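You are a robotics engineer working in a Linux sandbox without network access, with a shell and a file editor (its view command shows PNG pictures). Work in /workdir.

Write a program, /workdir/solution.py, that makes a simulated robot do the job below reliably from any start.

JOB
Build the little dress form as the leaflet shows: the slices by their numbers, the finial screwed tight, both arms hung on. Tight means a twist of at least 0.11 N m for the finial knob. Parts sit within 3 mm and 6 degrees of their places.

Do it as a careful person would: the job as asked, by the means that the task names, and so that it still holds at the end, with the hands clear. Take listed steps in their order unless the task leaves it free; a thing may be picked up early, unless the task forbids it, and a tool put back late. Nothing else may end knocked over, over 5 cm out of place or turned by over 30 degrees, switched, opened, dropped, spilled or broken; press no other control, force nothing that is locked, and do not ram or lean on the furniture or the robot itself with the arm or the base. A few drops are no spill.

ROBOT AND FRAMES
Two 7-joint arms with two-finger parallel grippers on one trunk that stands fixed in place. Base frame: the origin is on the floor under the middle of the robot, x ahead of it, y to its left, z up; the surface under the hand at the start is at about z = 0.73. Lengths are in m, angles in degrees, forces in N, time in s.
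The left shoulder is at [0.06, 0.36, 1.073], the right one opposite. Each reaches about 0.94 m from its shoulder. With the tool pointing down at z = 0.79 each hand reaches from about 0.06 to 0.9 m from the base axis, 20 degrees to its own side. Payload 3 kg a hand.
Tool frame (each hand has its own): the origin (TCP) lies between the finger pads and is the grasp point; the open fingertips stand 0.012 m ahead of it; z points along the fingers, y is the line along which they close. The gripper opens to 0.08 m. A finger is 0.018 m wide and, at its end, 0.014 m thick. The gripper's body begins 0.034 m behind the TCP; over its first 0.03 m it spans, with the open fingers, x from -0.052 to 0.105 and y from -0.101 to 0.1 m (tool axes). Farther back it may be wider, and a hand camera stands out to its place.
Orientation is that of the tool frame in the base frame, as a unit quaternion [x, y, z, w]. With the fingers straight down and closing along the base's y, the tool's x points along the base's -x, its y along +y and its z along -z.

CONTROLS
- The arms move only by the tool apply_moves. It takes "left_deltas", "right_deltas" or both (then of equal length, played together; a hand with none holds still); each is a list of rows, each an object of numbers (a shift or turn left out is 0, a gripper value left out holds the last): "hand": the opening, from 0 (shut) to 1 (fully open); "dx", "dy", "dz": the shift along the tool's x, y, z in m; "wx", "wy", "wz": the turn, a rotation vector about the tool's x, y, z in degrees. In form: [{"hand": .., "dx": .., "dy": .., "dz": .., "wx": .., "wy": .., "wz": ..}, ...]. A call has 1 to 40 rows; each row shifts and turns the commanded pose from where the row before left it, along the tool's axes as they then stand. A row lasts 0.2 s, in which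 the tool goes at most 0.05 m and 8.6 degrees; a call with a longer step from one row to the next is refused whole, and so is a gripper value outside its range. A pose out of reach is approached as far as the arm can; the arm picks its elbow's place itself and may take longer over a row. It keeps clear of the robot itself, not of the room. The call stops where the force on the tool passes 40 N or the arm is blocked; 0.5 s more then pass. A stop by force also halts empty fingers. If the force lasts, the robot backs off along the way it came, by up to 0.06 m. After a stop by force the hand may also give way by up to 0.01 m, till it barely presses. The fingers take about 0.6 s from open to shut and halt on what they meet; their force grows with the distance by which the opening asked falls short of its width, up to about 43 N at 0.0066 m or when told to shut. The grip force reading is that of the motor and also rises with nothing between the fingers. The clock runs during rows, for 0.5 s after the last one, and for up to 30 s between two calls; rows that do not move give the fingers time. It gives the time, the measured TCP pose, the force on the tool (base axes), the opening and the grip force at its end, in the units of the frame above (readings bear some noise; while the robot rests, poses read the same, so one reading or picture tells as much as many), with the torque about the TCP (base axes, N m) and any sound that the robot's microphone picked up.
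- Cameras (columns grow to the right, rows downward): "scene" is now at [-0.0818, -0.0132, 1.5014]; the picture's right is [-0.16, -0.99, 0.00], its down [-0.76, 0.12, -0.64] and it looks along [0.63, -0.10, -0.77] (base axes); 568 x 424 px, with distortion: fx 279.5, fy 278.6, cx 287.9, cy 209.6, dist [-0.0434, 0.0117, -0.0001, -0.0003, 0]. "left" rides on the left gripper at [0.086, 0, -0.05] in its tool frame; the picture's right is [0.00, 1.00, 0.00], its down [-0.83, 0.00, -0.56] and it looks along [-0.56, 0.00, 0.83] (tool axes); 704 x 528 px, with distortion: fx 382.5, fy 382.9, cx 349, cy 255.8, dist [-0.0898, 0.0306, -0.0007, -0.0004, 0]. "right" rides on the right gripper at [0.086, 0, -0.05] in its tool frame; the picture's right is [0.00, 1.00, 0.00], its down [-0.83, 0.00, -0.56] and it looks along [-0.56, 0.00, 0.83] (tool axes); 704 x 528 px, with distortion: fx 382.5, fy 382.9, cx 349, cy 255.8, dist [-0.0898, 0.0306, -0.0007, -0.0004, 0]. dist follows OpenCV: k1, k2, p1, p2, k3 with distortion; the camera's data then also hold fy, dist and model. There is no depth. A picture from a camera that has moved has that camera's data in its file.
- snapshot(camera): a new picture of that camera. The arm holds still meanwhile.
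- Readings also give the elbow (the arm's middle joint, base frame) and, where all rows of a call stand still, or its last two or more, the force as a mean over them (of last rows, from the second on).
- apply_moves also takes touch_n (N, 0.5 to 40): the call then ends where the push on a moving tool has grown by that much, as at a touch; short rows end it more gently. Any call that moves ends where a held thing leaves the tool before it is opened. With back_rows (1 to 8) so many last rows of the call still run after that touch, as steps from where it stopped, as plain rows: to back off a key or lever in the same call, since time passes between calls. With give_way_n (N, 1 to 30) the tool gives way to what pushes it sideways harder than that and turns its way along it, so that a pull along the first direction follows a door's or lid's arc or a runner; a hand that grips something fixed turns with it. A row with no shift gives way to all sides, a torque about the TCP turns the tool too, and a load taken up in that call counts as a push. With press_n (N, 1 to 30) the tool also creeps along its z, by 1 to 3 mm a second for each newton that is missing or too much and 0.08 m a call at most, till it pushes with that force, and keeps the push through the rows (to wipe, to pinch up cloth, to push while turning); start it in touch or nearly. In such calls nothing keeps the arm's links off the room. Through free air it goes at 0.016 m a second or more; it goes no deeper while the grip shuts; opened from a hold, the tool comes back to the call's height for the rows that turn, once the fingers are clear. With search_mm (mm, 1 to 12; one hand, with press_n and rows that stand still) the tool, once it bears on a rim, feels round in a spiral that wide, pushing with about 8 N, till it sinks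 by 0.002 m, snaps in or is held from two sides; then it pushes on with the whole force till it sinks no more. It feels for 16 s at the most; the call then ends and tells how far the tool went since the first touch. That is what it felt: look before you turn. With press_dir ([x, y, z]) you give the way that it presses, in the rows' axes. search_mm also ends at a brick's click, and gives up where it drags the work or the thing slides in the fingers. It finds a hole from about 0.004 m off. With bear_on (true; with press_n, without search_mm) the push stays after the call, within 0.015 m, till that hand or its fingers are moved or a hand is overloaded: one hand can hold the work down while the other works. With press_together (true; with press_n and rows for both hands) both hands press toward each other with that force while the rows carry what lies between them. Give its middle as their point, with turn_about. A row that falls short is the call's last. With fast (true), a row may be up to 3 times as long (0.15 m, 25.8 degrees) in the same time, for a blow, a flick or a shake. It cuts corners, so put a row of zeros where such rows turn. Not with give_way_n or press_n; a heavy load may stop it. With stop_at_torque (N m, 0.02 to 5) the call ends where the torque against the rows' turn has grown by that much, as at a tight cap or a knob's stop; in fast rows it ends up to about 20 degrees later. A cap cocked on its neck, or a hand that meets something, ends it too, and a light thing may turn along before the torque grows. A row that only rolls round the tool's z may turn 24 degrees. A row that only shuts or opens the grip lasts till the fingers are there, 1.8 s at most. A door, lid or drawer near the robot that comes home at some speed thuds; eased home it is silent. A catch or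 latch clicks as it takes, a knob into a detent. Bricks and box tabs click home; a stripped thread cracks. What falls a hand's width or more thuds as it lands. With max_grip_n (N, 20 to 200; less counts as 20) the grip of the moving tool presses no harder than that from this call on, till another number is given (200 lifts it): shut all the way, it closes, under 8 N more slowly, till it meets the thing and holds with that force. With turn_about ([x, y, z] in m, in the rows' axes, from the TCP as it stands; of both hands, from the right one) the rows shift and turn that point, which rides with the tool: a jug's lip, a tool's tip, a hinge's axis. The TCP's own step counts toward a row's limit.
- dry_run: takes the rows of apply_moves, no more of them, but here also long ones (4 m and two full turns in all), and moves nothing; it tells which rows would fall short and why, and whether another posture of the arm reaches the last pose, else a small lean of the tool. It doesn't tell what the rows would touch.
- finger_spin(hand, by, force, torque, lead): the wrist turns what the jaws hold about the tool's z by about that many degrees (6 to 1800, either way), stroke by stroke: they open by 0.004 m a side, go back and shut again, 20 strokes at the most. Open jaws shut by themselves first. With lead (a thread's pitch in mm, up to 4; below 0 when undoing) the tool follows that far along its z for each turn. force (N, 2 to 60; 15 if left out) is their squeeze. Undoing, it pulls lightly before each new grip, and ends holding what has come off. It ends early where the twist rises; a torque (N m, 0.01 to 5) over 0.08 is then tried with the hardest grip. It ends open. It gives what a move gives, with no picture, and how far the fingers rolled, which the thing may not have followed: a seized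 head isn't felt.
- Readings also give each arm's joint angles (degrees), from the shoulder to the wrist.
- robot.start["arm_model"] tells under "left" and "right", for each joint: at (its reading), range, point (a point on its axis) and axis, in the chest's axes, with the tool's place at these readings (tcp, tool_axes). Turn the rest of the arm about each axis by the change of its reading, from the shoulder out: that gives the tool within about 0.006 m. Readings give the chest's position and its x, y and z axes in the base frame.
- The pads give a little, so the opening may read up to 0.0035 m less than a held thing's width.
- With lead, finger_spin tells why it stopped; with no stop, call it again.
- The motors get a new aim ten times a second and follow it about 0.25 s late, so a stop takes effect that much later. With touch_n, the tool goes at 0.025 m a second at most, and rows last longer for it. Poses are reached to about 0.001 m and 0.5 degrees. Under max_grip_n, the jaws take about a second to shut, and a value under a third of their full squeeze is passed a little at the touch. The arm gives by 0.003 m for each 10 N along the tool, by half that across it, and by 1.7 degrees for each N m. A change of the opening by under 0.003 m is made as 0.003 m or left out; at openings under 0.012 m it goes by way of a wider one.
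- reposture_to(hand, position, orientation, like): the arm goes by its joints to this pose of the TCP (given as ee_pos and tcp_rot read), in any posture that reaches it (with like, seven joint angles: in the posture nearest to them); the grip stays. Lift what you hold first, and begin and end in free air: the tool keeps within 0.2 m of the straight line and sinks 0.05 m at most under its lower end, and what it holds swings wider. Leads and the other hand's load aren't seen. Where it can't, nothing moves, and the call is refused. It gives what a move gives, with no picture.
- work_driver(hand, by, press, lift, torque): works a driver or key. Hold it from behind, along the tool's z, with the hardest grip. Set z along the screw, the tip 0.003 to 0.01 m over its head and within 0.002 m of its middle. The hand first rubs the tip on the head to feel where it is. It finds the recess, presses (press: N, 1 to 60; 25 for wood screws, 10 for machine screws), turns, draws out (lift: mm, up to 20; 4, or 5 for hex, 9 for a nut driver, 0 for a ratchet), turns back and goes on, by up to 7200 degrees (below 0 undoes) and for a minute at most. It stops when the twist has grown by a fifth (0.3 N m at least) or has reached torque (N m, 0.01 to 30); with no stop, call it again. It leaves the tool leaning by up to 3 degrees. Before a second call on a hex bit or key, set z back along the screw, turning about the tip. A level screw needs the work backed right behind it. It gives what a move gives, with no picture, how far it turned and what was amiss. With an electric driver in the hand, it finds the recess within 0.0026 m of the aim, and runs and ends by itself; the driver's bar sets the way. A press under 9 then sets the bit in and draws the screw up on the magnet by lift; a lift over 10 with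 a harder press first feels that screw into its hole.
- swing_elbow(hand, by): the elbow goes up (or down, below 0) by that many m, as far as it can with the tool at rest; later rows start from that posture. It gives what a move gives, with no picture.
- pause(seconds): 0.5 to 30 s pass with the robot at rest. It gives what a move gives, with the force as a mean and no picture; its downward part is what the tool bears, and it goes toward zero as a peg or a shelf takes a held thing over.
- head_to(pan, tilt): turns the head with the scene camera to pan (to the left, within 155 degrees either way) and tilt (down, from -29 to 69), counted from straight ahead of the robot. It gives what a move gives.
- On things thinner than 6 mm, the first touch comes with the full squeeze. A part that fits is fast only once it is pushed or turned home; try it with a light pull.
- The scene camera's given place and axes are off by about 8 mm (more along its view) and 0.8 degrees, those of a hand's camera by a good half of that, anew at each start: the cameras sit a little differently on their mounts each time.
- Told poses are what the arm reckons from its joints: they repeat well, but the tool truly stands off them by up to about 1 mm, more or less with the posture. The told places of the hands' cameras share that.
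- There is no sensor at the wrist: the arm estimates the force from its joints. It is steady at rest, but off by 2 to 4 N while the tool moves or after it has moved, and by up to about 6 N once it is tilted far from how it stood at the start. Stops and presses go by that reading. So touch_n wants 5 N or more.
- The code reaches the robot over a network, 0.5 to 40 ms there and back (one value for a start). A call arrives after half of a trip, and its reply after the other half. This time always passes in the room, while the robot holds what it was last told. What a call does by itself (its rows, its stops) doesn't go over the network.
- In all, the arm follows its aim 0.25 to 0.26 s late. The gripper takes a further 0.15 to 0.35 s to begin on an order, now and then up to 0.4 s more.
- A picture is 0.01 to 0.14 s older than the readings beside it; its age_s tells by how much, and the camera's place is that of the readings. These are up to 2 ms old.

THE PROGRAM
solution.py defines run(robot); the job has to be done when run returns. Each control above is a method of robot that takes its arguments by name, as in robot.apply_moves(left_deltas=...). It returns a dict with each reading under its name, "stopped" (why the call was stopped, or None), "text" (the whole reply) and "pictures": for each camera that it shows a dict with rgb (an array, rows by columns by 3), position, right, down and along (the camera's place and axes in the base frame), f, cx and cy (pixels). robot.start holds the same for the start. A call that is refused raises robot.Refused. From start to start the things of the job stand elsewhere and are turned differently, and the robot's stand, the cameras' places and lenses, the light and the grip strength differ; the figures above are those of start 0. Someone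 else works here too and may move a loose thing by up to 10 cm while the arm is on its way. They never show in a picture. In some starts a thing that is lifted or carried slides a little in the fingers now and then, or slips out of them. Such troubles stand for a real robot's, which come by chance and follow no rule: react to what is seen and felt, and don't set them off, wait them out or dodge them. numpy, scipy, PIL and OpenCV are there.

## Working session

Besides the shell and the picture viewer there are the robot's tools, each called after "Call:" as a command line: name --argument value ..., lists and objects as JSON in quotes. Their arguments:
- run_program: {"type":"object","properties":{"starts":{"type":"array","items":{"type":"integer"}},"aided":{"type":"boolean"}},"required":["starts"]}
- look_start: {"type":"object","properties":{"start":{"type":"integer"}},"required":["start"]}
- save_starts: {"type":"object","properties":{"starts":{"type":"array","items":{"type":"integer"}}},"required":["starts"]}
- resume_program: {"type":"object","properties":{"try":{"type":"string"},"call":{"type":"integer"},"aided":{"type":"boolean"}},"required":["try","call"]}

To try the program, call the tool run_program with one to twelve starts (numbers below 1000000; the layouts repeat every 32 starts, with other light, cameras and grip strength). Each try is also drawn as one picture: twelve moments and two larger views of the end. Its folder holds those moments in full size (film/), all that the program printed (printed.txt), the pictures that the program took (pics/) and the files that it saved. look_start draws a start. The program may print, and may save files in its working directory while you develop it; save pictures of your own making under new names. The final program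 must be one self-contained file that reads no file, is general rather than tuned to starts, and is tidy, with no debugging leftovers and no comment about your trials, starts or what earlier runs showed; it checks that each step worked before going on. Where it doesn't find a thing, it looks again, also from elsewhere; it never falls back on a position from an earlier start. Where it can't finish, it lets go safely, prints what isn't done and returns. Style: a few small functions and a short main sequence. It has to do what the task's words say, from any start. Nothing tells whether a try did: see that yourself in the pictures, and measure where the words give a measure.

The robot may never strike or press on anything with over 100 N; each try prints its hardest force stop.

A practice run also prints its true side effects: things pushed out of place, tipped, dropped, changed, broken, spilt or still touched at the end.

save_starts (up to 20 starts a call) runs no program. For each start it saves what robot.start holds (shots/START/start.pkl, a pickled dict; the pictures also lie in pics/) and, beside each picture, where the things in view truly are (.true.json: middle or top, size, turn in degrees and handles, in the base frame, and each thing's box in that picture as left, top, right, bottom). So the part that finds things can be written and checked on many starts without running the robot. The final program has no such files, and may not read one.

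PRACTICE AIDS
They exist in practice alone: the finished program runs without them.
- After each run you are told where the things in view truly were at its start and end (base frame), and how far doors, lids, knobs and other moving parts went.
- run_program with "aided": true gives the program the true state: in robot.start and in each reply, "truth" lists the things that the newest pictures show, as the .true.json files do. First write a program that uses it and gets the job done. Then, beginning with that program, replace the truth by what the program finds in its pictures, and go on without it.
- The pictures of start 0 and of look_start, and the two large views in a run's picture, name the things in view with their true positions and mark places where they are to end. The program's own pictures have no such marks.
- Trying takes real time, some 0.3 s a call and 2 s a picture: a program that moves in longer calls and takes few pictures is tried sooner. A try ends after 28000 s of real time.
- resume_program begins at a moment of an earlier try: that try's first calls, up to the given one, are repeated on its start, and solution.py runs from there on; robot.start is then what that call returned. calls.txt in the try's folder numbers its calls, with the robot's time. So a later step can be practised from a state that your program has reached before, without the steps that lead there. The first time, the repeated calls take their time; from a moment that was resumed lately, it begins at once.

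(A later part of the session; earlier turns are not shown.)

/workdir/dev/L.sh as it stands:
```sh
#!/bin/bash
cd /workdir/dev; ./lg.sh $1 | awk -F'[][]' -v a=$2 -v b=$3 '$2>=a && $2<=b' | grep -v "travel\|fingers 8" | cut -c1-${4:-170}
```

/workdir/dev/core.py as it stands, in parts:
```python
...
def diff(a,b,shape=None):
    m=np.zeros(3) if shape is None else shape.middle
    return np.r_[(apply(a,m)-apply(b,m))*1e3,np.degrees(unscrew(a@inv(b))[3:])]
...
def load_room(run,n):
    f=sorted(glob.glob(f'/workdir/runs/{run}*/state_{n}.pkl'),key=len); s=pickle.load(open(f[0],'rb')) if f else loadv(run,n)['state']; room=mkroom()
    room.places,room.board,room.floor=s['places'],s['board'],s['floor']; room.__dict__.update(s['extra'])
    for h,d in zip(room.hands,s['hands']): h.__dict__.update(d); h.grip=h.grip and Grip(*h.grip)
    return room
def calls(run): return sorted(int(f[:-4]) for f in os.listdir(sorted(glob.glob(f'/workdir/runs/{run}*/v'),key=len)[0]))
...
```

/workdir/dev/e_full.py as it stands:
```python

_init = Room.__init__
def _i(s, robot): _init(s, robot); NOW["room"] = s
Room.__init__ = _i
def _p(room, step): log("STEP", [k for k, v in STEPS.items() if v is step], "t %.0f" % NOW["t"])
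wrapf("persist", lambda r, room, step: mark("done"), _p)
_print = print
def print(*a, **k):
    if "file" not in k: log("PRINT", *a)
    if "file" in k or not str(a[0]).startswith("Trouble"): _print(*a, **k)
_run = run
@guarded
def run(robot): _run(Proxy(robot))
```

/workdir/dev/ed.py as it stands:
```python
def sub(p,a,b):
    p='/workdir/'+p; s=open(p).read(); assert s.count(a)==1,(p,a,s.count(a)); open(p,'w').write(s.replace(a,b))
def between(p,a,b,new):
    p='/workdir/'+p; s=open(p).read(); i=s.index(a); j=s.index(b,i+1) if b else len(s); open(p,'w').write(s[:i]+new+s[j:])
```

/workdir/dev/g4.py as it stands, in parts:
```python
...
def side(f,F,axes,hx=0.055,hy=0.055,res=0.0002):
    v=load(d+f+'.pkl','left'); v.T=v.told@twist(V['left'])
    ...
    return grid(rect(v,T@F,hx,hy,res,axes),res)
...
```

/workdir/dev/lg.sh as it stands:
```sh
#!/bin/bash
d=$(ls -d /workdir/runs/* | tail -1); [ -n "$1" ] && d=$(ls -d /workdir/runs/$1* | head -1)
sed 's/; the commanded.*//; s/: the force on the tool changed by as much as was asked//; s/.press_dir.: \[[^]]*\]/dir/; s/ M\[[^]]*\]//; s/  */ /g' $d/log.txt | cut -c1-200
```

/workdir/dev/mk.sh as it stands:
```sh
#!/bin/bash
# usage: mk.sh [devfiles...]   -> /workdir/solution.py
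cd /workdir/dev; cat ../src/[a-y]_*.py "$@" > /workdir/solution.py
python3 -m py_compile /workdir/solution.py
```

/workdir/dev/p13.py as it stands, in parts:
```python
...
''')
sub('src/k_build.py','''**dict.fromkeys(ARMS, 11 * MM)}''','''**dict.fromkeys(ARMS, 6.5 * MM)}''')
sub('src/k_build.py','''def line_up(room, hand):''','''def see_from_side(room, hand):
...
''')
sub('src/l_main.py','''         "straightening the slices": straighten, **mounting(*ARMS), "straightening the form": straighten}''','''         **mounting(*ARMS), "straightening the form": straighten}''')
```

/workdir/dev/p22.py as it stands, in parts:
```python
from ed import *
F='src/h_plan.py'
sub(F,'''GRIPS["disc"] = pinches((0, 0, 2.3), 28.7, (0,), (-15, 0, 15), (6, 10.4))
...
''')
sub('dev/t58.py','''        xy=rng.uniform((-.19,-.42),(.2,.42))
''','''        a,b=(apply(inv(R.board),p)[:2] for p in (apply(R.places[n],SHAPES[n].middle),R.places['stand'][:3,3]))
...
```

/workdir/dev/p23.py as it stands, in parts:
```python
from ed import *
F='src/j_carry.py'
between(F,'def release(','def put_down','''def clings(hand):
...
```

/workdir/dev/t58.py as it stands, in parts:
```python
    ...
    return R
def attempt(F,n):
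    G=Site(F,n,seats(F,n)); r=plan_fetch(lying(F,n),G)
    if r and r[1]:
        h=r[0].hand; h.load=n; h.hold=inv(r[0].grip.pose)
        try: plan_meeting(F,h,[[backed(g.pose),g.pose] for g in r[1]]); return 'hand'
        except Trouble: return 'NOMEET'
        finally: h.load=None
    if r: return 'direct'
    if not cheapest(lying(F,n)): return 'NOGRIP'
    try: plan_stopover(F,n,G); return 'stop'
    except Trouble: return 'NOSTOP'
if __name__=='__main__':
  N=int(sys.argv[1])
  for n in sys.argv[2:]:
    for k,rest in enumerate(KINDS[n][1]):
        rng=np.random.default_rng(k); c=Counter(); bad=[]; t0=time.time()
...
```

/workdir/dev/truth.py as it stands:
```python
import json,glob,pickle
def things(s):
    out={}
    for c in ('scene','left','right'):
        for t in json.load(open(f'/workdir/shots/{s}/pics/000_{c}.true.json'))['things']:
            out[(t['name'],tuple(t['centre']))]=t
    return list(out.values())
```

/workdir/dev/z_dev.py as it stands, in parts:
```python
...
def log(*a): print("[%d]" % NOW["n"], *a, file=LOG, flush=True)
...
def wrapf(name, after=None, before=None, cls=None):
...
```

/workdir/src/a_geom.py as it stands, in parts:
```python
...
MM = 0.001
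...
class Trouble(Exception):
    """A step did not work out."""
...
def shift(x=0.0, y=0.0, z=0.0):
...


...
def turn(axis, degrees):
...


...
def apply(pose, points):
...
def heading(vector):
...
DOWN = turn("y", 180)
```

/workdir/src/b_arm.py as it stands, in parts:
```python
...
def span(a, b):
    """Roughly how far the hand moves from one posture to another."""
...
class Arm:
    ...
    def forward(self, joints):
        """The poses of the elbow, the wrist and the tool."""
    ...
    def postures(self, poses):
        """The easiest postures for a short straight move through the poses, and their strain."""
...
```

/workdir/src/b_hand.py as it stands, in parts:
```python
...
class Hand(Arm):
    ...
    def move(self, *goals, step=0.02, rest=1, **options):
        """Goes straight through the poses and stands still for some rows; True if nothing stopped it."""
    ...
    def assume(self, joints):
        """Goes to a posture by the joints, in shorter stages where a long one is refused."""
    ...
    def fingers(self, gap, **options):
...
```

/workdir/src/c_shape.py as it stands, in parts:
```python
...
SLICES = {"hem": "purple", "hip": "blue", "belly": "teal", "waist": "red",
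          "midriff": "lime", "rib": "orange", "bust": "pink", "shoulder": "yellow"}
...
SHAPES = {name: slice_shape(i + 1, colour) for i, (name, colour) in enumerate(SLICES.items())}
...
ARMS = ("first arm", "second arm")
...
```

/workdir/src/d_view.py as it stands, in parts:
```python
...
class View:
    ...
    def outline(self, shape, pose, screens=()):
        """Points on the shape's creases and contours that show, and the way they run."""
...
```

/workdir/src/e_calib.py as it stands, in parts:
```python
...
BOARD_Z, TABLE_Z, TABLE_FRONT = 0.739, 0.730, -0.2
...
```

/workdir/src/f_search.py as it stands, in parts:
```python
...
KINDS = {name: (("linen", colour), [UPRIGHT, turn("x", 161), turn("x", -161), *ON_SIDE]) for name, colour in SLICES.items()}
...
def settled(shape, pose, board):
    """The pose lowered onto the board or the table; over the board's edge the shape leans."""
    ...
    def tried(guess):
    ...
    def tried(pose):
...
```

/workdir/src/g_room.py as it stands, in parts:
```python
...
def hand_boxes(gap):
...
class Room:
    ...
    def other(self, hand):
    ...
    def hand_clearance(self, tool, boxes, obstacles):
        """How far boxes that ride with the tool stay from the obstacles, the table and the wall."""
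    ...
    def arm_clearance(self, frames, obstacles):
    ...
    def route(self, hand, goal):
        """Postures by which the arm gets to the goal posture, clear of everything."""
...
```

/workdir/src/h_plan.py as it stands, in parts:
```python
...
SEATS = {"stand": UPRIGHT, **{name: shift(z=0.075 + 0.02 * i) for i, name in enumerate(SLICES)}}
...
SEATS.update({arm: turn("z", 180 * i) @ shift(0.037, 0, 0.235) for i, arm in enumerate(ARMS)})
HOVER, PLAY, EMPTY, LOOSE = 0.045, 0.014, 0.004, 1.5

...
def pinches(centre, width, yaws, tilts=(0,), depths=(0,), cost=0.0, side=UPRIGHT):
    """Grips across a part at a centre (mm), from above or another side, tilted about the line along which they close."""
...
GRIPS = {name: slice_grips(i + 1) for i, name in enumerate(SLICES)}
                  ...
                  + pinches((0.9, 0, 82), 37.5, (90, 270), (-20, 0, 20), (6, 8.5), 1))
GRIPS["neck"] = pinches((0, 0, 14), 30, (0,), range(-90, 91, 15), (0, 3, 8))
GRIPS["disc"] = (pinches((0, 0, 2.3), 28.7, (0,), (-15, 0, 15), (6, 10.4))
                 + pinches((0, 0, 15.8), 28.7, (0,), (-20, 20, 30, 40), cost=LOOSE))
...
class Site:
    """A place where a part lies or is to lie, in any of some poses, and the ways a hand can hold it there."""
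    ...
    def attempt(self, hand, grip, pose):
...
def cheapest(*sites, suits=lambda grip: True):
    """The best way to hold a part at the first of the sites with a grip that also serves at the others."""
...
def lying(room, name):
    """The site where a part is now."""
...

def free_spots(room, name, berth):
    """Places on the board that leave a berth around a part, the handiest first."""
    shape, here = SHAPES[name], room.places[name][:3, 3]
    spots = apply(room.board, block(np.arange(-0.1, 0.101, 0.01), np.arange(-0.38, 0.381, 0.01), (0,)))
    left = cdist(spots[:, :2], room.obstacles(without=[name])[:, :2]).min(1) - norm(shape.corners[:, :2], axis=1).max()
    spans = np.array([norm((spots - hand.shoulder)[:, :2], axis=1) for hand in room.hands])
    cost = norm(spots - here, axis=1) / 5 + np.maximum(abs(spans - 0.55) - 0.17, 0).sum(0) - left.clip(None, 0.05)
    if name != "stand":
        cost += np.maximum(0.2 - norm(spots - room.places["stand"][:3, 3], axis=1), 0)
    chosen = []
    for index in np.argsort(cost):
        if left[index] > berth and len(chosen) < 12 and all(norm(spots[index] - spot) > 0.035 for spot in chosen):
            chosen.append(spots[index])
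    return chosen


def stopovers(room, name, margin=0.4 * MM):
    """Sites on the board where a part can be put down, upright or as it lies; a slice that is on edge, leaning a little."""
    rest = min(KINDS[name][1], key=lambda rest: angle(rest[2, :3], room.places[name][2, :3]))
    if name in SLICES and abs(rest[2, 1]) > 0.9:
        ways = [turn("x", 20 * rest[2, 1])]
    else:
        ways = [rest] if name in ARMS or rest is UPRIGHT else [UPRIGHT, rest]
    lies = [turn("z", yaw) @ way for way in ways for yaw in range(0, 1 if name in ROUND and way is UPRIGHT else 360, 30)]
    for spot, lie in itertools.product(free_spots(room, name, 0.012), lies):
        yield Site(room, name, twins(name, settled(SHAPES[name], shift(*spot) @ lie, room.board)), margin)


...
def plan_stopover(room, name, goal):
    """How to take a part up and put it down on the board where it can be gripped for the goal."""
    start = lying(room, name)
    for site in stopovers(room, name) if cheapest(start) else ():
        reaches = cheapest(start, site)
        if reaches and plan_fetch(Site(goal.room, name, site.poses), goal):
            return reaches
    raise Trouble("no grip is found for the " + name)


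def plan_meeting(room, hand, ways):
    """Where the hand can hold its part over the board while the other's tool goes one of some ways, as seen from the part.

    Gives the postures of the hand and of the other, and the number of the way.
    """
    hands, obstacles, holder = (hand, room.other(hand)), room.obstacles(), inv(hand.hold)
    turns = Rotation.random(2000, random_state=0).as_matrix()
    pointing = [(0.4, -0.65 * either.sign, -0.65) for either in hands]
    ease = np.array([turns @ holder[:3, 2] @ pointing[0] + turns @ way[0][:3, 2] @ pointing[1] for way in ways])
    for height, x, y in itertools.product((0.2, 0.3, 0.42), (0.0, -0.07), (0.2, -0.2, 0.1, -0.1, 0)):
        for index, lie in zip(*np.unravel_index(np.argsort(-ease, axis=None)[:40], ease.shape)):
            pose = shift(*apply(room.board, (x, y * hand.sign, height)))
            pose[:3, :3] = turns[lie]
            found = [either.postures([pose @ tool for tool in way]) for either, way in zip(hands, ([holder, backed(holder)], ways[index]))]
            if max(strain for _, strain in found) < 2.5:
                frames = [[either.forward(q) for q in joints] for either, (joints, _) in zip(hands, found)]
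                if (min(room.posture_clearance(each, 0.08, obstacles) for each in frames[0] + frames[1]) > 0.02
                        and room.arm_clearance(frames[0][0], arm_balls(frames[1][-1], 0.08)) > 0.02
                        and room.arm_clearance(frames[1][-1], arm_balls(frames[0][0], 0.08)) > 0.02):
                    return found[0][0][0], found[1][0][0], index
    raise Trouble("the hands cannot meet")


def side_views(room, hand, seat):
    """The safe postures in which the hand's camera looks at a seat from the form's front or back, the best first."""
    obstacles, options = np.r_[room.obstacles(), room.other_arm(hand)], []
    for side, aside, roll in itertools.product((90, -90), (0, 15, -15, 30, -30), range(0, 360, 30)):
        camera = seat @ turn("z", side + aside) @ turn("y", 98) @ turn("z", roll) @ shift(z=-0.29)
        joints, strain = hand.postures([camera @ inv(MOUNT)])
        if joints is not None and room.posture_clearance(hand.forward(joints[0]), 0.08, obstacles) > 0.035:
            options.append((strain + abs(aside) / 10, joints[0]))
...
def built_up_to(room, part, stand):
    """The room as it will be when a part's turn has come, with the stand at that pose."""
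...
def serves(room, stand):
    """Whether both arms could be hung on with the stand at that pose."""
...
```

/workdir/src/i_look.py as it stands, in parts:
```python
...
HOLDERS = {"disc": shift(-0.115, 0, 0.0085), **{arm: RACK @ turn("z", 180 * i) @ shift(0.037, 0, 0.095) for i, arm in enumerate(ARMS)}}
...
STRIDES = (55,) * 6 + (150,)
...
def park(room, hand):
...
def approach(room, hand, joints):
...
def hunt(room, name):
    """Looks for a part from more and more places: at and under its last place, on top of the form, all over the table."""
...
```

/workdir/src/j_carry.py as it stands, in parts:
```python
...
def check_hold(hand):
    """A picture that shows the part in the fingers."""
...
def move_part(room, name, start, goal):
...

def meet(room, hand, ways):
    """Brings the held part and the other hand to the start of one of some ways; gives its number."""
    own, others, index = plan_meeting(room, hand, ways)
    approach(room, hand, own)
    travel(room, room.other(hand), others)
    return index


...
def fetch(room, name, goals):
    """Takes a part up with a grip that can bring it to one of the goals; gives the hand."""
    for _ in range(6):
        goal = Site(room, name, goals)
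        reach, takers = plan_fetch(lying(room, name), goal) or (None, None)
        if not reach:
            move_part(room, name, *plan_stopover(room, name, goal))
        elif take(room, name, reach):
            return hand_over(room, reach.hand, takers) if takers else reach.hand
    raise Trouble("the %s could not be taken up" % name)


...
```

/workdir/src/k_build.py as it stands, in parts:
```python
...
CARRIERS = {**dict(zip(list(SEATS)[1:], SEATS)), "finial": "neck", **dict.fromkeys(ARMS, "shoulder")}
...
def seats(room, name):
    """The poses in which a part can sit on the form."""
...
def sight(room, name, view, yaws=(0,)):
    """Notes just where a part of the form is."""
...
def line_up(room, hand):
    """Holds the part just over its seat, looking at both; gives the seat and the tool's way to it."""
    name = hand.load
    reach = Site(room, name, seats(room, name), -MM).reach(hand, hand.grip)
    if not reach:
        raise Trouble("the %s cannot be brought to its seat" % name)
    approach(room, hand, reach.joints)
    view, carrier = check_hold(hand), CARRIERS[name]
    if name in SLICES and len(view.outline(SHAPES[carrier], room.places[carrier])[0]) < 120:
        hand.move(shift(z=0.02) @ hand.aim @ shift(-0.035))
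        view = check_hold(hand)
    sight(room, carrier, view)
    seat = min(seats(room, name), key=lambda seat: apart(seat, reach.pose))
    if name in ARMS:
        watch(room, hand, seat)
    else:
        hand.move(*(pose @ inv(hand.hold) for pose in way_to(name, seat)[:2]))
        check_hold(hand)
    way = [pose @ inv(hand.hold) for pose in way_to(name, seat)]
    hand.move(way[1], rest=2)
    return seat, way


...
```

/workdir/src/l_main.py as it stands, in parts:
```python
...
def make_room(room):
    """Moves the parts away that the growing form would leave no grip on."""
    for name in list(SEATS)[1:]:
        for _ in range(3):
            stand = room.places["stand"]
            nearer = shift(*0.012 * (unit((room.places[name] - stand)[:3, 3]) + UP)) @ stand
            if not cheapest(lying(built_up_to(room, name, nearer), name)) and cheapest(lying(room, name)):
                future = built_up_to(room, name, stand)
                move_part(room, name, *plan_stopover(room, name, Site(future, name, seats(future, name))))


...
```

```bash
cd /workdir/dev; cat > p24.py <<'E'
from ed import *
F='src/h_plan.py'
sub(F,'''GRIPS["neck"] = pinches((0, 0, 14), 30, (0,), range(-90, 91, 15), (0, 3, 8))
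''','''GRIPS["neck"] = (pinches((0, 0, 14), 30, (0,), range(-90, 91, 15), (0, 3, 8))
                 + pinches((0, 0, 20), 40, (90, 270), range(-15, 46, 15), (3, 7), LOOSE + 1.5, turn("y", 90)))
''')
sub(F,'''            return reaches
    raise Trouble("no grip is found for the " + name)
''','''            return reaches


def pushes(room, name):
    """The directions in which a part can be pushed, the best first: a slice on edge over, else to where it has more room."""
    pose, obstacles, options = room.places[name], room.obstacles(without=[name]), []
    points, tall = apply(pose, SHAPES[name].sparse), obstacles[obstacles[:, 2] > BOARD_Z + 0.05]
    for yaw in range(0, 360, 15):
        way = STROKE * turn("z", yaw)[:3, 0]
        end = points.mean(0) + way
        outside = (abs(apply(inv(room.board), end)[:2]) - (0.1, 0.38)).clip(0).sum()
        gain = -way @ pose[:3, 2] if on_edge(name, pose) else min(0.17, norm((tall[:, :3] - end)[:, :2], axis=1).min()) - outside
        if min((cdist(points + share * way, obstacles[:, :3]) - obstacles[:, 3]).min() for share in (0.5, 1)) > 0:
            options.append((gain - 0.03 * room.tried[name, yaw // 45], yaw))
    return [yaw for _, yaw in sorted(options, reverse=True)]


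def plan_push(room, name):
    """How shut fingers can push a part: the hand, its posture, the direction and the tool's way."""
    site, boxes = lying(room, name), hand_boxes(0)
    points = apply(room.places[name], SHAPES[name].points)
    middle, low, high = points.mean(0), points[:, 2].min(), points[:, 2].max()
    height = high - 0.012 if on_edge(name, room.places[name]) else low + 2 * MM
    for yaw, tilt, facing, hand in itertools.product(pushes(room, name), (0, 20, 40), range(0, 360, 90), room.hands):
        way, tool = turn("z", yaw)[:3, 0], turn("z", yaw + facing) @ DOWN @ turn("y", tilt)
        behind = middle + way * (np.min((points - middle) @ way) - 0.025)
        tool = shift(*behind[:2], height + 12.1 * MM * np.cos(np.radians(tilt)) + 9.3 * MM * np.sin(np.radians(tilt))) @ tool
        tools = [shift(z=HOVER) @ tool, tool, shift(*way * STROKE / 2) @ tool, shift(*way * (STROKE + 0.01)) @ tool]
        if all(room.hand_clearance(tool, boxes, things) > MM for tool, things in zip(tools, [site.obstacles] * 2 + [site.others] * 2)):
            joints = hand.postures(tools)[0]
            if joints is not None and min(room.arm_clearance(hand.forward(q), site.others) for q in joints) > 5 * MM:
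                return hand, joints[0], yaw, tools
    raise Trouble("no grip is found for the " + name)
''')
sub(F,'HOVER, PLAY, EMPTY, LOOSE = 0.045, 0.014, 0.004, 1.5','HOVER, PLAY, STROKE, EMPTY, LOOSE = 0.045, 0.014, 0.06, 0.004, 1.5')
sub(F,'''def free_spots(''','''def on_edge(name, pose):
    return name in SLICES and abs(pose[2, 1]) > 0.8


def free_spots(''')
sub(F,'''    if name in SLICES and abs(rest[2, 1]) > 0.9:
''','''    if on_edge(name, rest):
''')
F='src/j_carry.py'
sub(F,'''def meet(''','''def push(room, name):
    hand, joints, yaw, way = plan_push(room, name)
    room.tried[name, yaw // 45] += 1
    hand.fingers(0)
    approach(room, hand, joints)
    hand.move(*way, touch_n=8)
    hand.move(shift(z=HOVER) @ hand.aim)
    hunt(room, name)


def relocate(room, name, goal):
    """Carries a part to where it can be gripped for the goal, or else gives it a push."""
    reaches = plan_stopover(room, name, goal)
    if reaches:
        move_part(room, name, *reaches)
    else:
        push(room, name)


def meet(''')
sub(F,'move_part(room, name, *plan_stopover(room, name, goal))','relocate(room, name, goal)')
sub('src/l_main.py','move_part(room, name, *plan_stopover(room, name, Site(future, name, seats(future, name))))','relocate(room, name, Site(future, name, seats(future, name)))')
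sub('src/k_build.py','''    view, carrier = check_hold(hand), CARRIERS[name]
    if name in SLICES and len(view.outline(SHAPES[carrier], room.places[carrier])[0]) < 120:
        hand.move(shift(z=0.02) @ hand.aim @ shift(-0.035))
        view = check_hold(hand)
    sight(room, carrier, view)
''','''    if name in SLICES:
        hand.move(shift(z=0.02) @ hand.aim @ shift(-0.035))
    sight(room, CARRIERS[name], check_hold(hand))
''')
sub('dev/t58.py','''    if not cheapest(lying(F,n)): return 'NOGRIP'
    try: plan_stopover(F,n,G); return 'stop'
    except Trouble: return 'NOSTOP'
''','''    if plan_stopover(F,n,G): return 'stop'
    if depth>2: return 'STUCK'
    try: h,q,yaw,way=plan_push(F,n)
    except Trouble: return 'NOPUSH'
    P=F.places[n]; F.tried[n,yaw//45]+=1
    if on_edge(n,P): return 'topple%.0f'%(-turn('z',yaw)[:3,0]@P[:3,2]*2)
    F.places[n]=settled(SHAPES[n],shift(*STROKE*turn('z',yaw)[:3,0])@P,F.board); r=attempt(F,n,depth+1)
    return 'P'+r if r.isupper() else 'p'+r
''')
sub('dev/t58.py','def attempt(F,n):','def attempt(F,n,depth=0):')
sub('dev/t58.py','for k,rest in enumerate(KINDS[n][1]):','for k,rest in list(enumerate(KINDS[n][1]))[3*(n in SLICES):]:')
E
python3 p24.py; (timeout 570 python3 t58.py 16 hip shoulder rib > o1.txt 2>&1 &); timeout 570 python3 t58.py 32 neck > o2.txt 2>&1; cat o1.txt o2.txt
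```

```text
hip [0. 1. 0.] {'topple2': 6, 'stop': 10} 18s 
   
hip [ 0. -1.  0.] {'stop': 7, 'topple1': 2, 'topple2': 6, 'topple0': 1} 18s 
   
shoulder [0. 1. 0.] {'topple2': 6, 'stop': 10} 19s 
   
shoulder [ 0. -1.  0.] {'stop': 9, 'topple2': 7} 15s 
   
neck [0. 0. 1.] {'direct': 30, 'NOPUSH': 2} 26s 
   NOPUSH s4 (111,-34) ds 87 x 0.83 | NOPUSH s12 (47,-117) ds 119 x 0.78
neck [-1.   0.  -0.1] {'direct': 18, 'pdirect': 3, 'stop': 6, 'NOPUSH': 4, 'PPNOPUSH': 1} 49s 
   NOPUSH s16 (134,26) ds 115 x 0.66 | PPNOPUSH s4 (90,92) ds 145 x 0.80 | NOPUSH s5 (-63,12) ds 83 x 0.54 | NOPUSH s16 (160,12) ds 142 x 0.70 | NOPUSH s12 (-5,-35) ds 91 x 0.73
```

```bash
cd /workdir/dev; sed -i 's/(0, 20, 40), range(0, 360, 90), room.hands)/(0, 20, 35, 50), range(0, 360, 45), room.hands)/' ../src/h_plan.py
cat > e10.py <<'E'

_fit_on = fit_on; TOSSED = set(); RNG = [None]
def fit_on(room, hand):
    name = hand.load
    if RNG[0] is None: RNG[0] = np.random.default_rng(int(abs(room.board[0, 3]) * 1e6))
    rng = RNG[0]
    if name not in TOSSED and (TOSSED.add(name) or rng.uniform() < (0.4 if name in SLICES else 0.9)):
        reach = Site(room, name, seats(room, name), -MM).reach(hand, hand.grip)
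        if reach:
            park(room, room.other(hand)); path = [hand.joints] + room.route(hand, reach.joints)
            d = np.r_[0, np.cumsum([span(a, b) for a, b in zip(path, path[1:])])]; at = rng.uniform(0.05, 0.85) * d[-1]
            for q in [q for q, s in zip(path[1:], d[1:]) if s < at] + [np.array([np.interp(at, d, c) for c in np.array(path).T])]:
                for via in np.linspace(hand.joints, q, int(np.max(abs(q - hand.joints) / STRIDES)) + 2)[1:]: hand.assume(via)
            log("PRINT TOSS", name, apply(inv(room.board), hand.pose[:3, 3]) * 1e3, "from stand %.0f" % (1e3 * norm((hand.pose - room.places["stand"])[:2, 3])))
            hand.fingers(0.08); room.robot.pause(seconds=2)
            raise Trouble("tossed")
    return _fit_on(room, hand)
E
cat >> z_dev.py <<'E'
wrapf("push", None, lambda room, name: log("PRINT PUSH", name))
wrapf("clings", lambda r, h: r and log("PRINT CLINGS"))
E
./mk.sh z_dev.py e_full.py e10.py
```

```text
(no output)
```

Call:
run_program --starts '[7,13,15,16,17,18]' --aided true

```text
start 7: the program ran to its end; ended at 1501 s after 856 calls; force stops 0; side effects: none; picture: runs/041_start7/film.png
truly, at the start (base frame, m): dress form stand middle [0.568, -0.068, 0.78], turned -96.0 degrees; hem slice middle [0.705, -0.105, 0.753], turned -12.0 degrees; hip slice middle [0.458, 0.322, 0.753], turned 6.0 degrees; belly slice middle [0.57, -0.373, 0.753], turned -1.0 degrees; waist slice middle [0.704, 0.221, 0.753], turned -54.0 degrees; midriff slice middle [0.519, -0.234, 0.753], turned -168.0 degrees; rib slice middle [0.729, 0.445, 0.753], turned 40.0 degrees; bust slice middle [0.563, 0.277, 0.753], turned -101.0 degrees; shoulder slice middle [0.429, -0.348, 0.754], turned 146.0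 degrees; form neck middle [0.438, -0.126, 0.759], turned -146.0 degrees; neck disc middle [0.458, 0.02, 0.749], turned -89.0 degrees; form arm middle [0.679, -0.381, 0.797], turned -89.0 degrees; form arm middle [0.677, -0.282, 0.797], turned 91.0 degrees; finial knob middle [0.489, 0.104, 0.75], turned -179.0 degrees; green work board middle [0.573, 0.022, 0.782], turned -89.0 degrees; dress form leaflet middle [0.905, 0.001, 0.863], turned -94.0 degrees
truly, at the end (base frame, m): dress form stand middle [0.568, -0.068, 0.78], turned -96.0 degrees; hem slice middle [0.569, -0.069, 0.828], turned -97.0 degrees; hip slice middle [0.57, -0.068, 0.848], turned -99.0 degrees; belly slice middle [0.569, -0.068, 0.868], turned -100.0 degrees; waist slice middle [0.567, -0.068, 0.888], turned -99.0 degrees; midriff slice middle [0.565, -0.068, 0.908], turned -98.0 degrees; rib slice middle [0.564, -0.069, 0.927], turned -97.0 degrees; bust slice middle [0.563, -0.069, 0.947], turned -96.0 degrees; shoulder slice middle [0.567, -0.07, 0.968], turned -97.0 degrees; form neck middle [0.567, -0.07, 0.993], turned 174.0 degrees; neck disc middle [0.567, -0.07, 1.002], turned -161.0 degrees; form arm middle [0.679, -0.381, 0.797], turned -89.0 degrees; form arm middle [0.677, -0.282, 0.797], turned 91.0 degrees; finial knob middle [0.567, -0.07, 1.019], turned 143.0 degrees
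Not done: mounting the first arm, mounting the second arm, straightening the form

start 13: the program ran to its end; ended at 562 s after 324 calls; force stops 0; side effects: none; picture: runs/041_start13/film.png
truly, at the start (base frame, m): dress form stand middle [0.634, 0.033, 0.78], turned -91.0 degrees; hem slice middle [0.692, -0.161, 0.753], turned 153.0 degrees; hip slice middle [0.432, 0.401, 0.753], turned 142.0 degrees; belly slice middle [0.621, -0.349, 0.753], turned -2.0 degrees; waist slice middle [0.69, 0.306, 0.753], turned 1.0 degrees; midriff slice middle [0.489, -0.22, 0.753], turned -28.0 degrees; rib slice middle [0.632, 0.436, 0.753], turned -57.0 degrees; bust slice middle [0.595, 0.196, 0.753], turned 88.0 degrees; shoulder slice middle [0.488, -0.348, 0.754], turned 80.0 degrees; form neck middle [0.475, 0.207, 0.759], turned -167.0 degrees; neck disc middle [0.469, 0.041, 0.749], turned -90.0 degrees; form arm middle [0.686, -0.364, 0.797], turned -90.0 degrees; form arm middle [0.685, -0.264, 0.797], turned 90.0 degrees; finial knob middle [0.6, -0.11, 0.75], turned 148.0 degrees; green work board middle [0.584, 0.041, 0.782], turned -90.0 degrees; dress form leaflet middle [0.902, -0.021, 0.863], turned -90.0 degrees
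truly, at the end (base frame, m): dress form stand middle [0.594, 0.021, 0.78], turned -92.0 degrees; hem slice middle [0.595, 0.021, 0.828], turned -91.0 degrees; hip slice middle [0.672, 0.342, 0.757], turned -171.0 degrees; belly slice middle [0.621, -0.349, 0.753], turned -2.0 degrees; waist slice middle [0.69, 0.306, 0.753], turned 1.0 degrees; midriff slice middle [0.489, -0.22, 0.753], turned -28.0 degrees; rib slice middle [0.632, 0.436, 0.753], turned -57.0 degrees; bust slice middle [0.595, 0.196, 0.753], turned 88.0 degrees; shoulder slice middle [0.488, -0.348, 0.754], turned 80.0 degrees; form neck middle [0.475, 0.207, 0.759], turned -167.0 degrees; neck disc middle [0.469, 0.041, 0.749], turned -90.0 degrees; form arm middle [0.686, -0.363, 0.797], turned -90.0 degrees; form arm middle [0.685, -0.264, 0.797], turned 90.0 degrees; finial knob middle [0.601, -0.108, 0.75], turned 58.0 degrees
Not done: mounting the hip, mounting the belly, mounting the waist, mounting the midriff, mounting the rib, mounting the bust, mounting the shoulder, mounting the neck, mounting the disc, mounting the finial, tightening the finial, mounting the first arm, mounting the second arm, straightening the form

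start 15: the program ran to its end; ended at 1509 s after 1012 calls; force stops 1, the hardest at 40 N; side effects: df finial on the floor; picture: runs/041_start15/film.png
truly, at the start (base frame, m): dress form stand middle [0.541, -0.047, 0.78], turned 0.0 degrees; hem slice middle [0.64, -0.312, 0.753], turned -15.0 degrees; hip slice middle [0.414, 0.164, 0.753], turned 177.0 degrees; belly slice middle [0.552, -0.477, 0.753], turned -122.0 degrees; waist slice middle [0.661, 0.07, 0.753], turned -53.0 degrees; midriff slice middle [0.455, -0.344, 0.753], turned -130.0 degrees; rib slice middle [0.689, 0.277, 0.752], turned -173.0 degrees; bust slice middle [0.532, 0.091, 0.753], turned -18.0 degrees; shoulder slice middle [0.401, -0.477, 0.754], turned -19.0 degrees; form neck middle [0.656, 0.205, 0.759], turned 16.0 degrees; neck disc middle [0.406, -0.105, 0.749], turned -90.0 degrees; form arm middle [0.623, -0.509, 0.797], turned -90.0 degrees; form arm middle [0.622, -0.409, 0.797], turned 90.0 degrees; finial knob middle [0.368, -0.031, 0.75], turned 25.0 degrees; green work board middle [0.521, -0.104, 0.782], turned -90.0 degrees; dress form leaflet middle [0.839, -0.06, 0.863], turned -86.0 degrees
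truly, at the end (base frame, m): dress form stand middle [0.541, -0.047, 0.78], turned 0.0 degrees; hem slice middle [0.541, -0.045, 0.828], turned 0.0 degrees; hip slice middle [0.542, -0.046, 0.848], turned -1.0 degrees; belly slice middle [0.541, -0.046, 0.868], turned -1.0 degrees; waist slice middle [0.541, -0.048, 0.888], turned -1.0 degrees; midriff slice middle [0.541, -0.05, 0.907], turned -1.0 degrees; rib slice middle [0.541, -0.05, 0.927], turned -1.0 degrees; bust slice middle [0.541, -0.051, 0.947], turned -2.0 degrees; shoulder slice middle [0.541, -0.047, 0.968], turned -2.0 degrees; form neck middle [0.54, -0.047, 0.993], turned -3.0 degrees; neck disc middle [0.54, -0.047, 1.002], turned -122.0 degrees; form arm middle [0.623, -0.508, 0.797], turned -90.0 degrees; form arm middle [0.623, -0.409, 0.797], turned 90.0 degrees
Not done: mounting the finial, tightening the finial, mounting the first arm, mounting the second arm, straightening the form

start 16: the program ran to its end; ended at 2101 s after 1288 calls; force stops 2, the hardest at 40 N; side effects: none; picture: runs/041_start16/film.png
truly, at the start (base frame, m): dress form stand middle [0.536, -0.091, 0.78], turned 149.0 degrees; hem slice middle [0.615, -0.286, 0.753], turned 14.0 degrees; hip slice middle [0.415, 0.214, 0.753], turned -12.0 degrees; belly slice middle [0.538, -0.434, 0.753], turned 83.0 degrees; waist slice middle [0.591, 0.066, 0.753], turned -173.0 degrees; midriff slice middle [0.385, -0.359, 0.753], turned 1.0 degrees; rib slice middle [0.576, 0.298, 0.753], turned -103.0 degrees; bust slice middle [0.484, 0.113, 0.753], turned 157.0 degrees; shoulder slice middle [0.431, -0.461, 0.754], turned -127.0 degrees; form neck middle [0.67, -0.108, 0.759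], turned 54.0 degrees; neck disc middle [0.402, -0.114, 0.749], turned -90.0 degrees; form arm middle [0.617, -0.519, 0.797], turned -90.0 degrees; form arm middle [0.616, -0.419, 0.797], turned 90.0 degrees; finial knob middle [0.787, -0.375, 0.741], turned 172.0 degrees; green work board middle [0.517, -0.114, 0.782], turned -90.0 degrees; dress form leaflet middle [0.848, -0.027, 0.863], turned -85.0 degrees
truly, at the end (base frame, m): dress form stand middle [0.536, -0.091, 0.78], turned 149.0 degrees; hem slice middle [0.535, -0.092, 0.828], turned 149.0 degrees; hip slice middle [0.535, -0.092, 0.848], turned 147.0 degrees; belly slice middle [0.535, -0.092, 0.868], turned 146.0 degrees; waist slice middle [0.536, -0.09, 0.888], turned 147.0 degrees; midriff slice middle [0.538, -0.089, 0.908], turned 148.0 degrees; rib slice middle [0.538, -0.088, 0.927], turned 148.0 degrees; bust slice middle [0.538, -0.088, 0.947], turned 149.0 degrees; shoulder slice middle [0.537, -0.092, 0.968], turned 149.0 degrees; form neck middle [0.536, -0.092, 0.993], turned -125.0 degrees; neck disc middle [0.537, -0.092, 1.002], turned -178.0 degrees; form arm middle [0.578, -0.118, 0.936], turned -32.0 degrees; form arm middle [0.494, -0.066, 0.936], turned 149.0 degrees; finial knob middle [0.536, -0.092, 1.019], turned 1.0 degrees
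The dress form is built.

start 17: the program ran to its end; ended at 1837 s after 1041 calls; force stops 0; side effects: none; picture: runs/041_start17/film.png
truly, at the start (base frame, m): dress form stand middle [0.626, -0.007, 0.78], turned 165.0 degrees; hem slice middle [0.749, -0.18, 0.753], turned 51.0 degrees; hip slice middle [0.508, 0.313, 0.753], turned -178.0 degrees; belly slice middle [0.653, -0.331, 0.753], turned -131.0 degrees; waist slice middle [0.726, 0.264, 0.753], turned 38.0 degrees; midriff slice middle [0.481, -0.226, 0.753], turned -107.0 degrees; rib slice middle [0.687, 0.382, 0.753], turned 6.0 degrees; bust slice middle [0.569, 0.152, 0.753], turned -128.0 degrees; shoulder slice middle [0.463, -0.374, 0.754], turned -85.0 degrees; form neck middle [0.787, 0.178, 0.759], turned 169.0 degrees; neck disc middle [0.51, -0.01, 0.749], turned -90.0 degrees; form arm middle [0.725, -0.415, 0.797], turned -90.0 degrees; form arm middle [0.725, -0.315, 0.797], turned 90.0 degrees; finial knob middle [0.49, 0.205, 0.75], turned -134.0 degrees; green work board middle [0.625, -0.01, 0.782], turned -90.0 degrees; dress form leaflet middle [0.944, 0.057, 0.863], turned -90.0 degrees
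truly, at the end (base frame, m): dress form stand middle [0.626, -0.007, 0.78], turned 165.0 degrees; hem slice middle [0.626, -0.008, 0.828], turned 164.0 degrees; hip slice middle [0.626, -0.008, 0.848], turned 164.0 degrees; belly slice middle [0.626, -0.007, 0.868], turned 165.0 degrees; waist slice middle [0.626, -0.006, 0.888], turned 165.0 degrees; midriff slice middle [0.627, -0.004, 0.907], turned 165.0 degrees; rib slice middle [0.627, -0.003, 0.927], turned 165.0 degrees; bust slice middle [0.627, -0.003, 0.947], turned 164.0 degrees; shoulder slice middle [0.626, -0.006, 0.968], turned 164.0 degrees; form neck middle [0.816, 0.088, 0.743], turned -53.0 degrees; neck disc middle [0.51, -0.01, 0.749], turned -90.0 degrees; form arm middle [0.725, -0.414, 0.797], turned -90.0 degrees; form arm middle [0.725, -0.315, 0.797], turned 90.0 degrees; finial knob middle [0.492, 0.203, 0.75], turned -44.0 degrees
Not done: mounting the neck, mounting the disc, mounting the finial, tightening the finial, mounting the first arm, mounting the second arm, straightening the form

start 18: the program ran to its end; ended at 2127 s after 2004 calls; force stops 0; side effects: df arm0 is still touched; picture: runs/041_start18/film.png
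truly, at the start (base frame, m): dress form stand middle [0.64, -0.001, 0.78], turned -90.0 degrees; hem slice middle [0.706, -0.168, 0.753], turned -148.0 degrees; hip slice middle [0.494, 0.314, 0.753], turned -57.0 degrees; belly slice middle [0.624, -0.362, 0.753], turned -169.0 degrees; waist slice middle [0.736, 0.26, 0.753], turned -117.0 degrees; midriff slice middle [0.568, -0.223, 0.753], turned 54.0 degrees; rib slice middle [0.64, 0.414, 0.753], turned -38.0 degrees; bust slice middle [0.621, 0.134, 0.753], turned 7.0 degrees; shoulder slice middle [0.501, -0.331, 0.754], turned 0.0 degrees; form neck middle [0.75, -0.038, 0.759], turned 133.0 degrees; neck disc middle [0.505, -0.001, 0.749], turned -90.0 degrees; form arm middle [0.72, -0.405, 0.797], turned -90.0 degrees; form arm middle [0.719, -0.306, 0.797], turned 90.0 degrees; finial knob middle [0.492, 0.203, 0.75], turned -160.0 degrees; dress form leaflet middle [0.902, 0.043, 0.863], turned -89.0 degrees; green work board middle [0.62, -0.001, 0.782], turned -90.0 degrees
truly, at the end (base frame, m): dress form stand middle [0.64, -0.001, 0.78], turned -90.0 degrees; hem slice middle [0.641, 0.0, 0.828], turned -90.0 degrees; hip slice middle [0.641, 0.0, 0.848], turned -92.0 degrees; belly slice middle [0.64, 0.0, 0.868], turned -92.0 degrees; waist slice middle [0.638, 0.001, 0.888], turned -91.0 degrees; midriff slice middle [0.636, 0.001, 0.908], turned -91.0 degrees; rib slice middle [0.635, 0.001, 0.927], turned -90.0 degrees; bust slice middle [0.635, 0.001, 0.947], turned -89.0 degrees; shoulder slice middle [0.638, 0.002, 0.968], turned -91.0 degrees; neck disc middle [0.639, 0.002, 1.002], turned -74.0 degrees; form arm middle [0.64, 0.077, 0.977], turned 87.0 degrees; finial knob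 middle [0.639, 0.002, 1.019], turned 24.0 degrees; green work board middle [0.62, -0.001, 0.782], turned -90.0 degrees; dress form leaflet middle [0.902, 0.043, 0.863], turned -89.0 degrees
EXC RecursionError('maximum recursion depth exceeded') call 1503
```

```bash
cd /workdir/dev; cat > sm2.sh <<'E'
#!/bin/bash
for d in $(ls -d /workdir/runs/$1*); do echo "== $(basename $d) $(grep MARK $d/log.txt | tail -1)"; grep "PRINT\|PUT\|SEATED.*False\|Error\|crack\|left the\|slid\|blocked\|leant\|force passed" $d/log.txt | grep -v "tossed\|ASSUME" | sed 's/PRINT //; s/Trouble: //; s/ tilt.*//; s/\.[0-9][0-9]*\( *\)/\1/g; s/  */ /g' | cut -c1-${2:-90} | head -${3:-60} | tr '\n' ';'; echo; done
E
chmod +x sm2.sh; ./sm2.sh 041
```

```text
== 041_start13 [324] MARK done real 698
[58] PUT [0 0 0] right w55;[89] reposture_to heard: thud | stopped (right hand): the held thing left the tool; the co;[89] the right arm did not get to its posture;[154] TOSS hip [ 7 195 190] from stand 216;[256] PUSH hip;[256] no grip is found for the hip;[272] PUSH hip;[272] no grip is found for the hip;[288] PUSH hip;[288] no grip is found for the hip;[304] PUSH hip;[304] no grip is found for the hip;[320] PUSH hip;[320] no grip is found for the hip;[324] Not done: mounting the hip, mounting the belly, mounting the waist, mounting the mid;
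== 041_start15 [1012] MARK done real 1472
[55] TOSS hem [ 72 -39 164 ] from stand 109;[121] TOSS hip [-31 144 166 ] from stand 102;[191] PUT [ 0 -0 0] right w11;[282] the midriff is not in the fingers;[447] TOSS neck [ 66 100 278 ] from stand 64;[527] TOSS disc [-70 21 318 ] from stand 97;[565] PUT [ 0 -0 0] left w29;[632] TOSS finial [-187 -48 272 ] from stand 233;[778] PUSH finial;[778] no grip is found for the finial;[835] PUSH finial;[835] no grip is found for the finial;[893] PUSH finial;[893] no grip is found for the finial;[950] PUSH finial;[950] no grip is found for the finial;[1008] PUSH finial;[1008] no grip is found for the finial;[1012] Not done: mounting the finial, tightening the finial, mounting the first arm, mount;
== 041_start16 [1288] MARK done real 2657
[53] PUT [ 0 -0 0] right w30;[78] TOSS hem [ 59 -47 147] from stand 81;[144] TOSS hip [-25 239 134] from stand 221;[303] TOSS midriff [ 17 -49 257] from stand 72;[372] TOSS rib [ 72 384 90] from stand 365;[405] reposture_to heard: thud | stopped (left hand): the held thing left the tool; the co;[405] the left arm did not get to its posture;[514] TOSS shoulder [ 56 -47 289] from stand 80;[551] PUT [0 0 0] right w12;[615] TOSS neck [ 9 -23 288] from stand 48;[695] TOSS disc [ -1 26 451] from stand 21;[730] PUT [ 0 -0 0] left w29;[797] TOSS finial [ 52 83 541] from stand 70;[846] the neck is not seen on the form;[847] PUT [0 0 0] left w22;[984] TOSS first arm [ 68 -81 419] from stand 116;[1109] TOSS second arm [ 144 -370 295] from stand 413;[1145] the right arm did not get to its posture;[1178] the right arm did not get to its posture;[1225] PUT [ 0 -0 0] right w17;[1288] The dress form is built.;
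== 041_start17 [1041] MARK done real 1767
[119] PUT [ 0 -0 0] right w11;[144] TOSS belly [ 15 -58 236] from stand 63;[164] PUSH belly;[183] PUSH belly;[195] PUSH belly;[207] PUSH belly;[218] PUSH belly;[229] PUSH belly;[241] the belly could not be taken up;[257] PUSH belly;[269] PUSH belly;[280] PUSH belly;[295] PUSH belly;[310] PUSH belly;[326] PUSH belly;[337] the belly could not be taken up;[353] PUSH belly;[368] PUSH belly;[381] PUSH belly;[397] PUSH belly;[411] PUSH belly;[432] the belly could not be taken up;[457] PUSH belly;[472] PUSH belly;[484] PUSH belly;[500] PUSH belly;[516] PUSH belly;[532] the belly could not be taken up;[551] PUSH belly;[570] PUSH belly;[581] PUSH belly;[663] TOSS waist [102 276 164] from stand 291;[763] TOSS rib [ 96 287 211] from stand 300;[863] TOSS shoulder [ -3 -202 238] from stand 206;[931] TOSS neck [ 66 40 284] from stand 76;[949] PUSH neck;[949] no grip is found for the neck;[971] PUSH neck;[971] no grip is found for the neck;[993] PUSH neck;[993] no grip is found for the neck;[1015] PUSH neck;[1015] no grip is found for the neck;[1037] PUSH neck;[1037] no grip is found for the neck;[1041] Not done: mounting the neck, mounting the disc, mounting the finial, tightening the;
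== 041_start18 [879] MARK done real 1763
[55] PUT [ 0 -0 0] left w30;[185] TOSS waist [ 71 99 206] from stand 111;[217] PUT [0 0 0] left w44;[276] TOSS midriff [ 3 -30 268] from stand 36;[344] TOSS rib [ 46 419 138] from stand 419;[480] TOSS neck [ -59 -100 269] from stand 129;[588] TOSS finial [-35 174 201] from stand 182;[698] TOSS first arm [ 115 -232 274] from stand 253;[790] it found no way there; nothing moved;[791] PUT [ 0 -0 0] left w22;[791] it found no way there; nothing moved;[792] PUT [ 0 -0 0] left w22;[903] TOSS second arm [ 165 -379 334] from stand 408;[946] PUT [ 0 -0 0] right w27;RecursionError: maximum recursion depth exceeded;RecursionError: maximum recursion depth exceeded;RecursionError: maximum recursion depth exceeded;[1503] EXC RecursionError('maximum recursion depth exceeded') call 1503;
== 041_start7 [856] MARK done real 2015
[102] TOSS hip [ 15 -3 246] from stand 89;[262] TOSS midriff [ -3 -129 241] from stand 39;[363] TOSS bust [ 27 43 225] from stand 138;[466] TOSS neck [-127 -140 192] from stand 131;[547] TOSS disc [-110 -2 125] from stand 136;[610] TOSS finial [-72 82 249] from stand 185;[702] PUSH first arm;[702] no grip is found for the first arm;[719] PUSH first arm;[719] no grip is found for the first arm;[746] PUSH first arm;[746] no grip is found for the first arm;[773] PUSH first arm;[773] no grip is found for the first arm;[812] PUSH first arm;[812] no grip is found for the first arm;[851] PUSH first arm;[851] no grip is found for the first arm;[856] Not done: mounting the first arm, mounting the second arm, straightening the form;
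```

```bash
cd /workdir/dev; ./L.sh 041_start7 675 720 | grep -v "judge shoulder\|judge first arm 0.[012]"; ls ../runs/041_start7/state* | sed 's/.*_//' | sort -n | tr '\n' ' '; cat > t60.py <<'E'
from t15 import *
R=load_room('041_start7',calls('041_start7')[-1]); S=R.places['stand']; print(S[:3,3],heading(S[:3,0]))
R0=load_room('041_start7',int(sys.argv[1]))
for X in (R0,R):
  print(serves(X,X.places['stand']), diff(X.places.get('shoulder'),X.places['stand']@SEATS['shoulder']))
  for n in ARMS:
    F=built_up_to(X,ARMS[0],X.places['stand']) if X is R0 else X
    L=lying(F,n); G=Site(F,n,seats(F,n))
    print(n,diff(F.places[n],F.board@HOLDERS[n]),[(h.side[0],i,bool(L.reach(h,g)),bool(G.reach(h,g))) for i,g in enumerate(GRIPS[n][:22]) for h in F.hands if G.reach(h,g)])
E
python3 t60.py $(ls ../runs/041_start7/state* | sed 's/.*_//; s/.pkl//' | sort -n | sed -n 2p)
```

```text
[675] finger_spin fingers rolled: 900.0 | strokes: 6
[675] spin False None F[ 1.1 -0.5 -0.6] gap 35.1/0
[676] move l {} err [ 0.73 0.14 -0.81 0. -0. 0. ] F[ 1.3 -0.1 -0.6] gap 35.1/0
[677] finger_spin fingers rolled: 191.0 | strokes: 5 | stopped: the twist at the wrist rose to the torque asked for
[677] spin True 'the twist at the wrist rose to the torque asked for' F[0.8 1.1 0.3] gap 33.9/0
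[678] move l {} err [-0.37 -0.56 0.39 0.16 -0.03 -0. ] F[ 0.3 0.1 -0.6] gap 33.9/0
[680] refit finial 0.75 s 1.000 [-0.91 3.03 -0.4 1.08 -0.21 0.04] T [ 0.4 0.6 -0.4] yaw -157.2 tilt 1.1/0
[680] SEATED finial True
[680] MARK done real 1573
[680] STEP ['mounting the first arm'] t 1146
[685] SLACK (array([-1.3, -4.1, -0. ]), np.float64(14.2))
[686] fingers 44 {} F[ 0.9 0.7 -1.6] gap 43.8/0
[687] move l {} err [-0.22 -0.43 -0.5 -0.14 -0.14 -0.14] F[ 0.4 0.6 -1.4] gap 43.8/0
[688] move l {'touch_n': 8} err [-0.12 -0.13 -0.5 -0.14 -0.14 -0.14] F[ 1.9 1. -0.3] gap 43.8/0
[689] fingers 0 {'max_grip_n': 20} F[ 1.9 1.1 -0.2] gap 28.1/18
[690] move l {} err [ 0. 0.05 -0.3 0.03 -0.27 0.06] F[ 1.8 0.6 -1.6] gap 28.1/18
[692] SLACK None
[693] fingers 44 {} F[ 1.6 0.4 -1.8] gap 44.1/0
[694] move l {} err [-0.2 -0.2 -0.5 -0. -0. 0. ] F[ 0.6 1.6 -1.7] gap 44.1/0
[694] TAKE first arm right w22 tilt -12 cost 0.66
[702] judge first arm 0.79 [ 0.79 -1.12 -0.28 -1.81 -0.13 -0.57] T [ 0.1 -1.3 -0.9] yaw -0.2 tilt 3.6/3
[702] judge first arm 0.52 [ 0.04 -1.68 0.09 -1.5 -0.38 -4.64] T [ 5. -0.2 -0.6] yaw 25.8 tilt 3.3/3
[702] judge first arm 0.47 [ 1.43 -1.52 0.13 -1.4 0.06 3.09] T [-5. -0.3 -0.5] yaw -26.5 tilt 3.2/3
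[702] PRINT PUSH first arm
[702] PRINT Trouble: no grip is found for the first arm
[704] HUNT first arm
[711] judge first arm 0.77 [-0. 0.42 0.42 0.25 -0.11 0.17] T [ 0.1 -0.8 -0.5] yaw 0.0 tilt 3.3/3
[711] judge first arm 0.51 [-0.91 0.1 0. 0.12 -0.76 -4.16] T [ 4.8 0.4 -1. ] yaw 25.7 tilt 3.5/3
[711] judge first arm 0.49 [ 1.11 -0.09 0.73 0.26 0.36 5.99] T [-4.5 0.1 -0.3] yaw -24.2 tilt 3.3/3
[719] SLACK None
[719] PRINT PUSH first arm
[719] PRINT Trouble: no grip is found for the first arm
40.pkl 44.pkl 76.pkl 179.pkl 213.pkl 248.pkl 316.pkl 350.pkl 419.pkl 453.pkl 533.pkl 596.pkl 663.pkl 680.pkl 856.pkl [ 0.57 -0.07  0.74] -96.414251739903
True [-140.8  -280.53 -214.96    0.19   -0.3  -118.33]
first arm [-0.79 -0.28  0.6  -1.77  0.19  0.5 ] [('r', 8, False, True), ('r', 9, False, True), ('r', 12, False, True), ('r', 13, False, True), ('l', 14, False, True), ('r', 14, False, True), ('l', 15, False, True), ('r', 15, True, True)]
second arm [-0.77 -0.41  0.49  1.71 -0.75 -0.22] [('l', 8, False, True), ('r', 8, True, True), ('l', 9, False, True), ('r', 9, True, True), ('l', 10, False, True), ('r', 10, True, True), ('l', 11, False, True), ('r', 11, True, True), ('l', 12, False, True), ('r', 12, True, True), ('l', 13, False, True), ('r', 13, True, True), ('l', 14, False, True), ('r', 14, True, True), ('l', 15, False, True), ('r', 15, True, True)]
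False [ 0.    0.    0.06  0.    0.   -0.  ]
first arm [-0.43 -0.01  1.14 -3.33 -0.04  0.05] [('r', 8, False, True), ('r', 9, False, True), ('r', 12, False, True), ('r', 13, False, True), ('l', 14, False, True), ('r', 14, False, True), ('l', 15, False, True), ('r', 15, False, True)]
second arm [-0.77 -0.41  0.49  1.71 -0.75 -0.22] [('l', 8, False, True), ('r', 8, True, True), ('l', 9, False, True), ('r', 9, True, True), ('l', 10, False, True), ('r', 10, True, True), ('l', 11, False, True), ('r', 11, True, True), ('l', 12, False, True), ('r', 12, True, True), ('l', 13, False, True), ('r', 13, True, True), ('l', 14, False, True), ('r', 14, True, True), ('l', 15, False, True), ('r', 15, True, True)]
```

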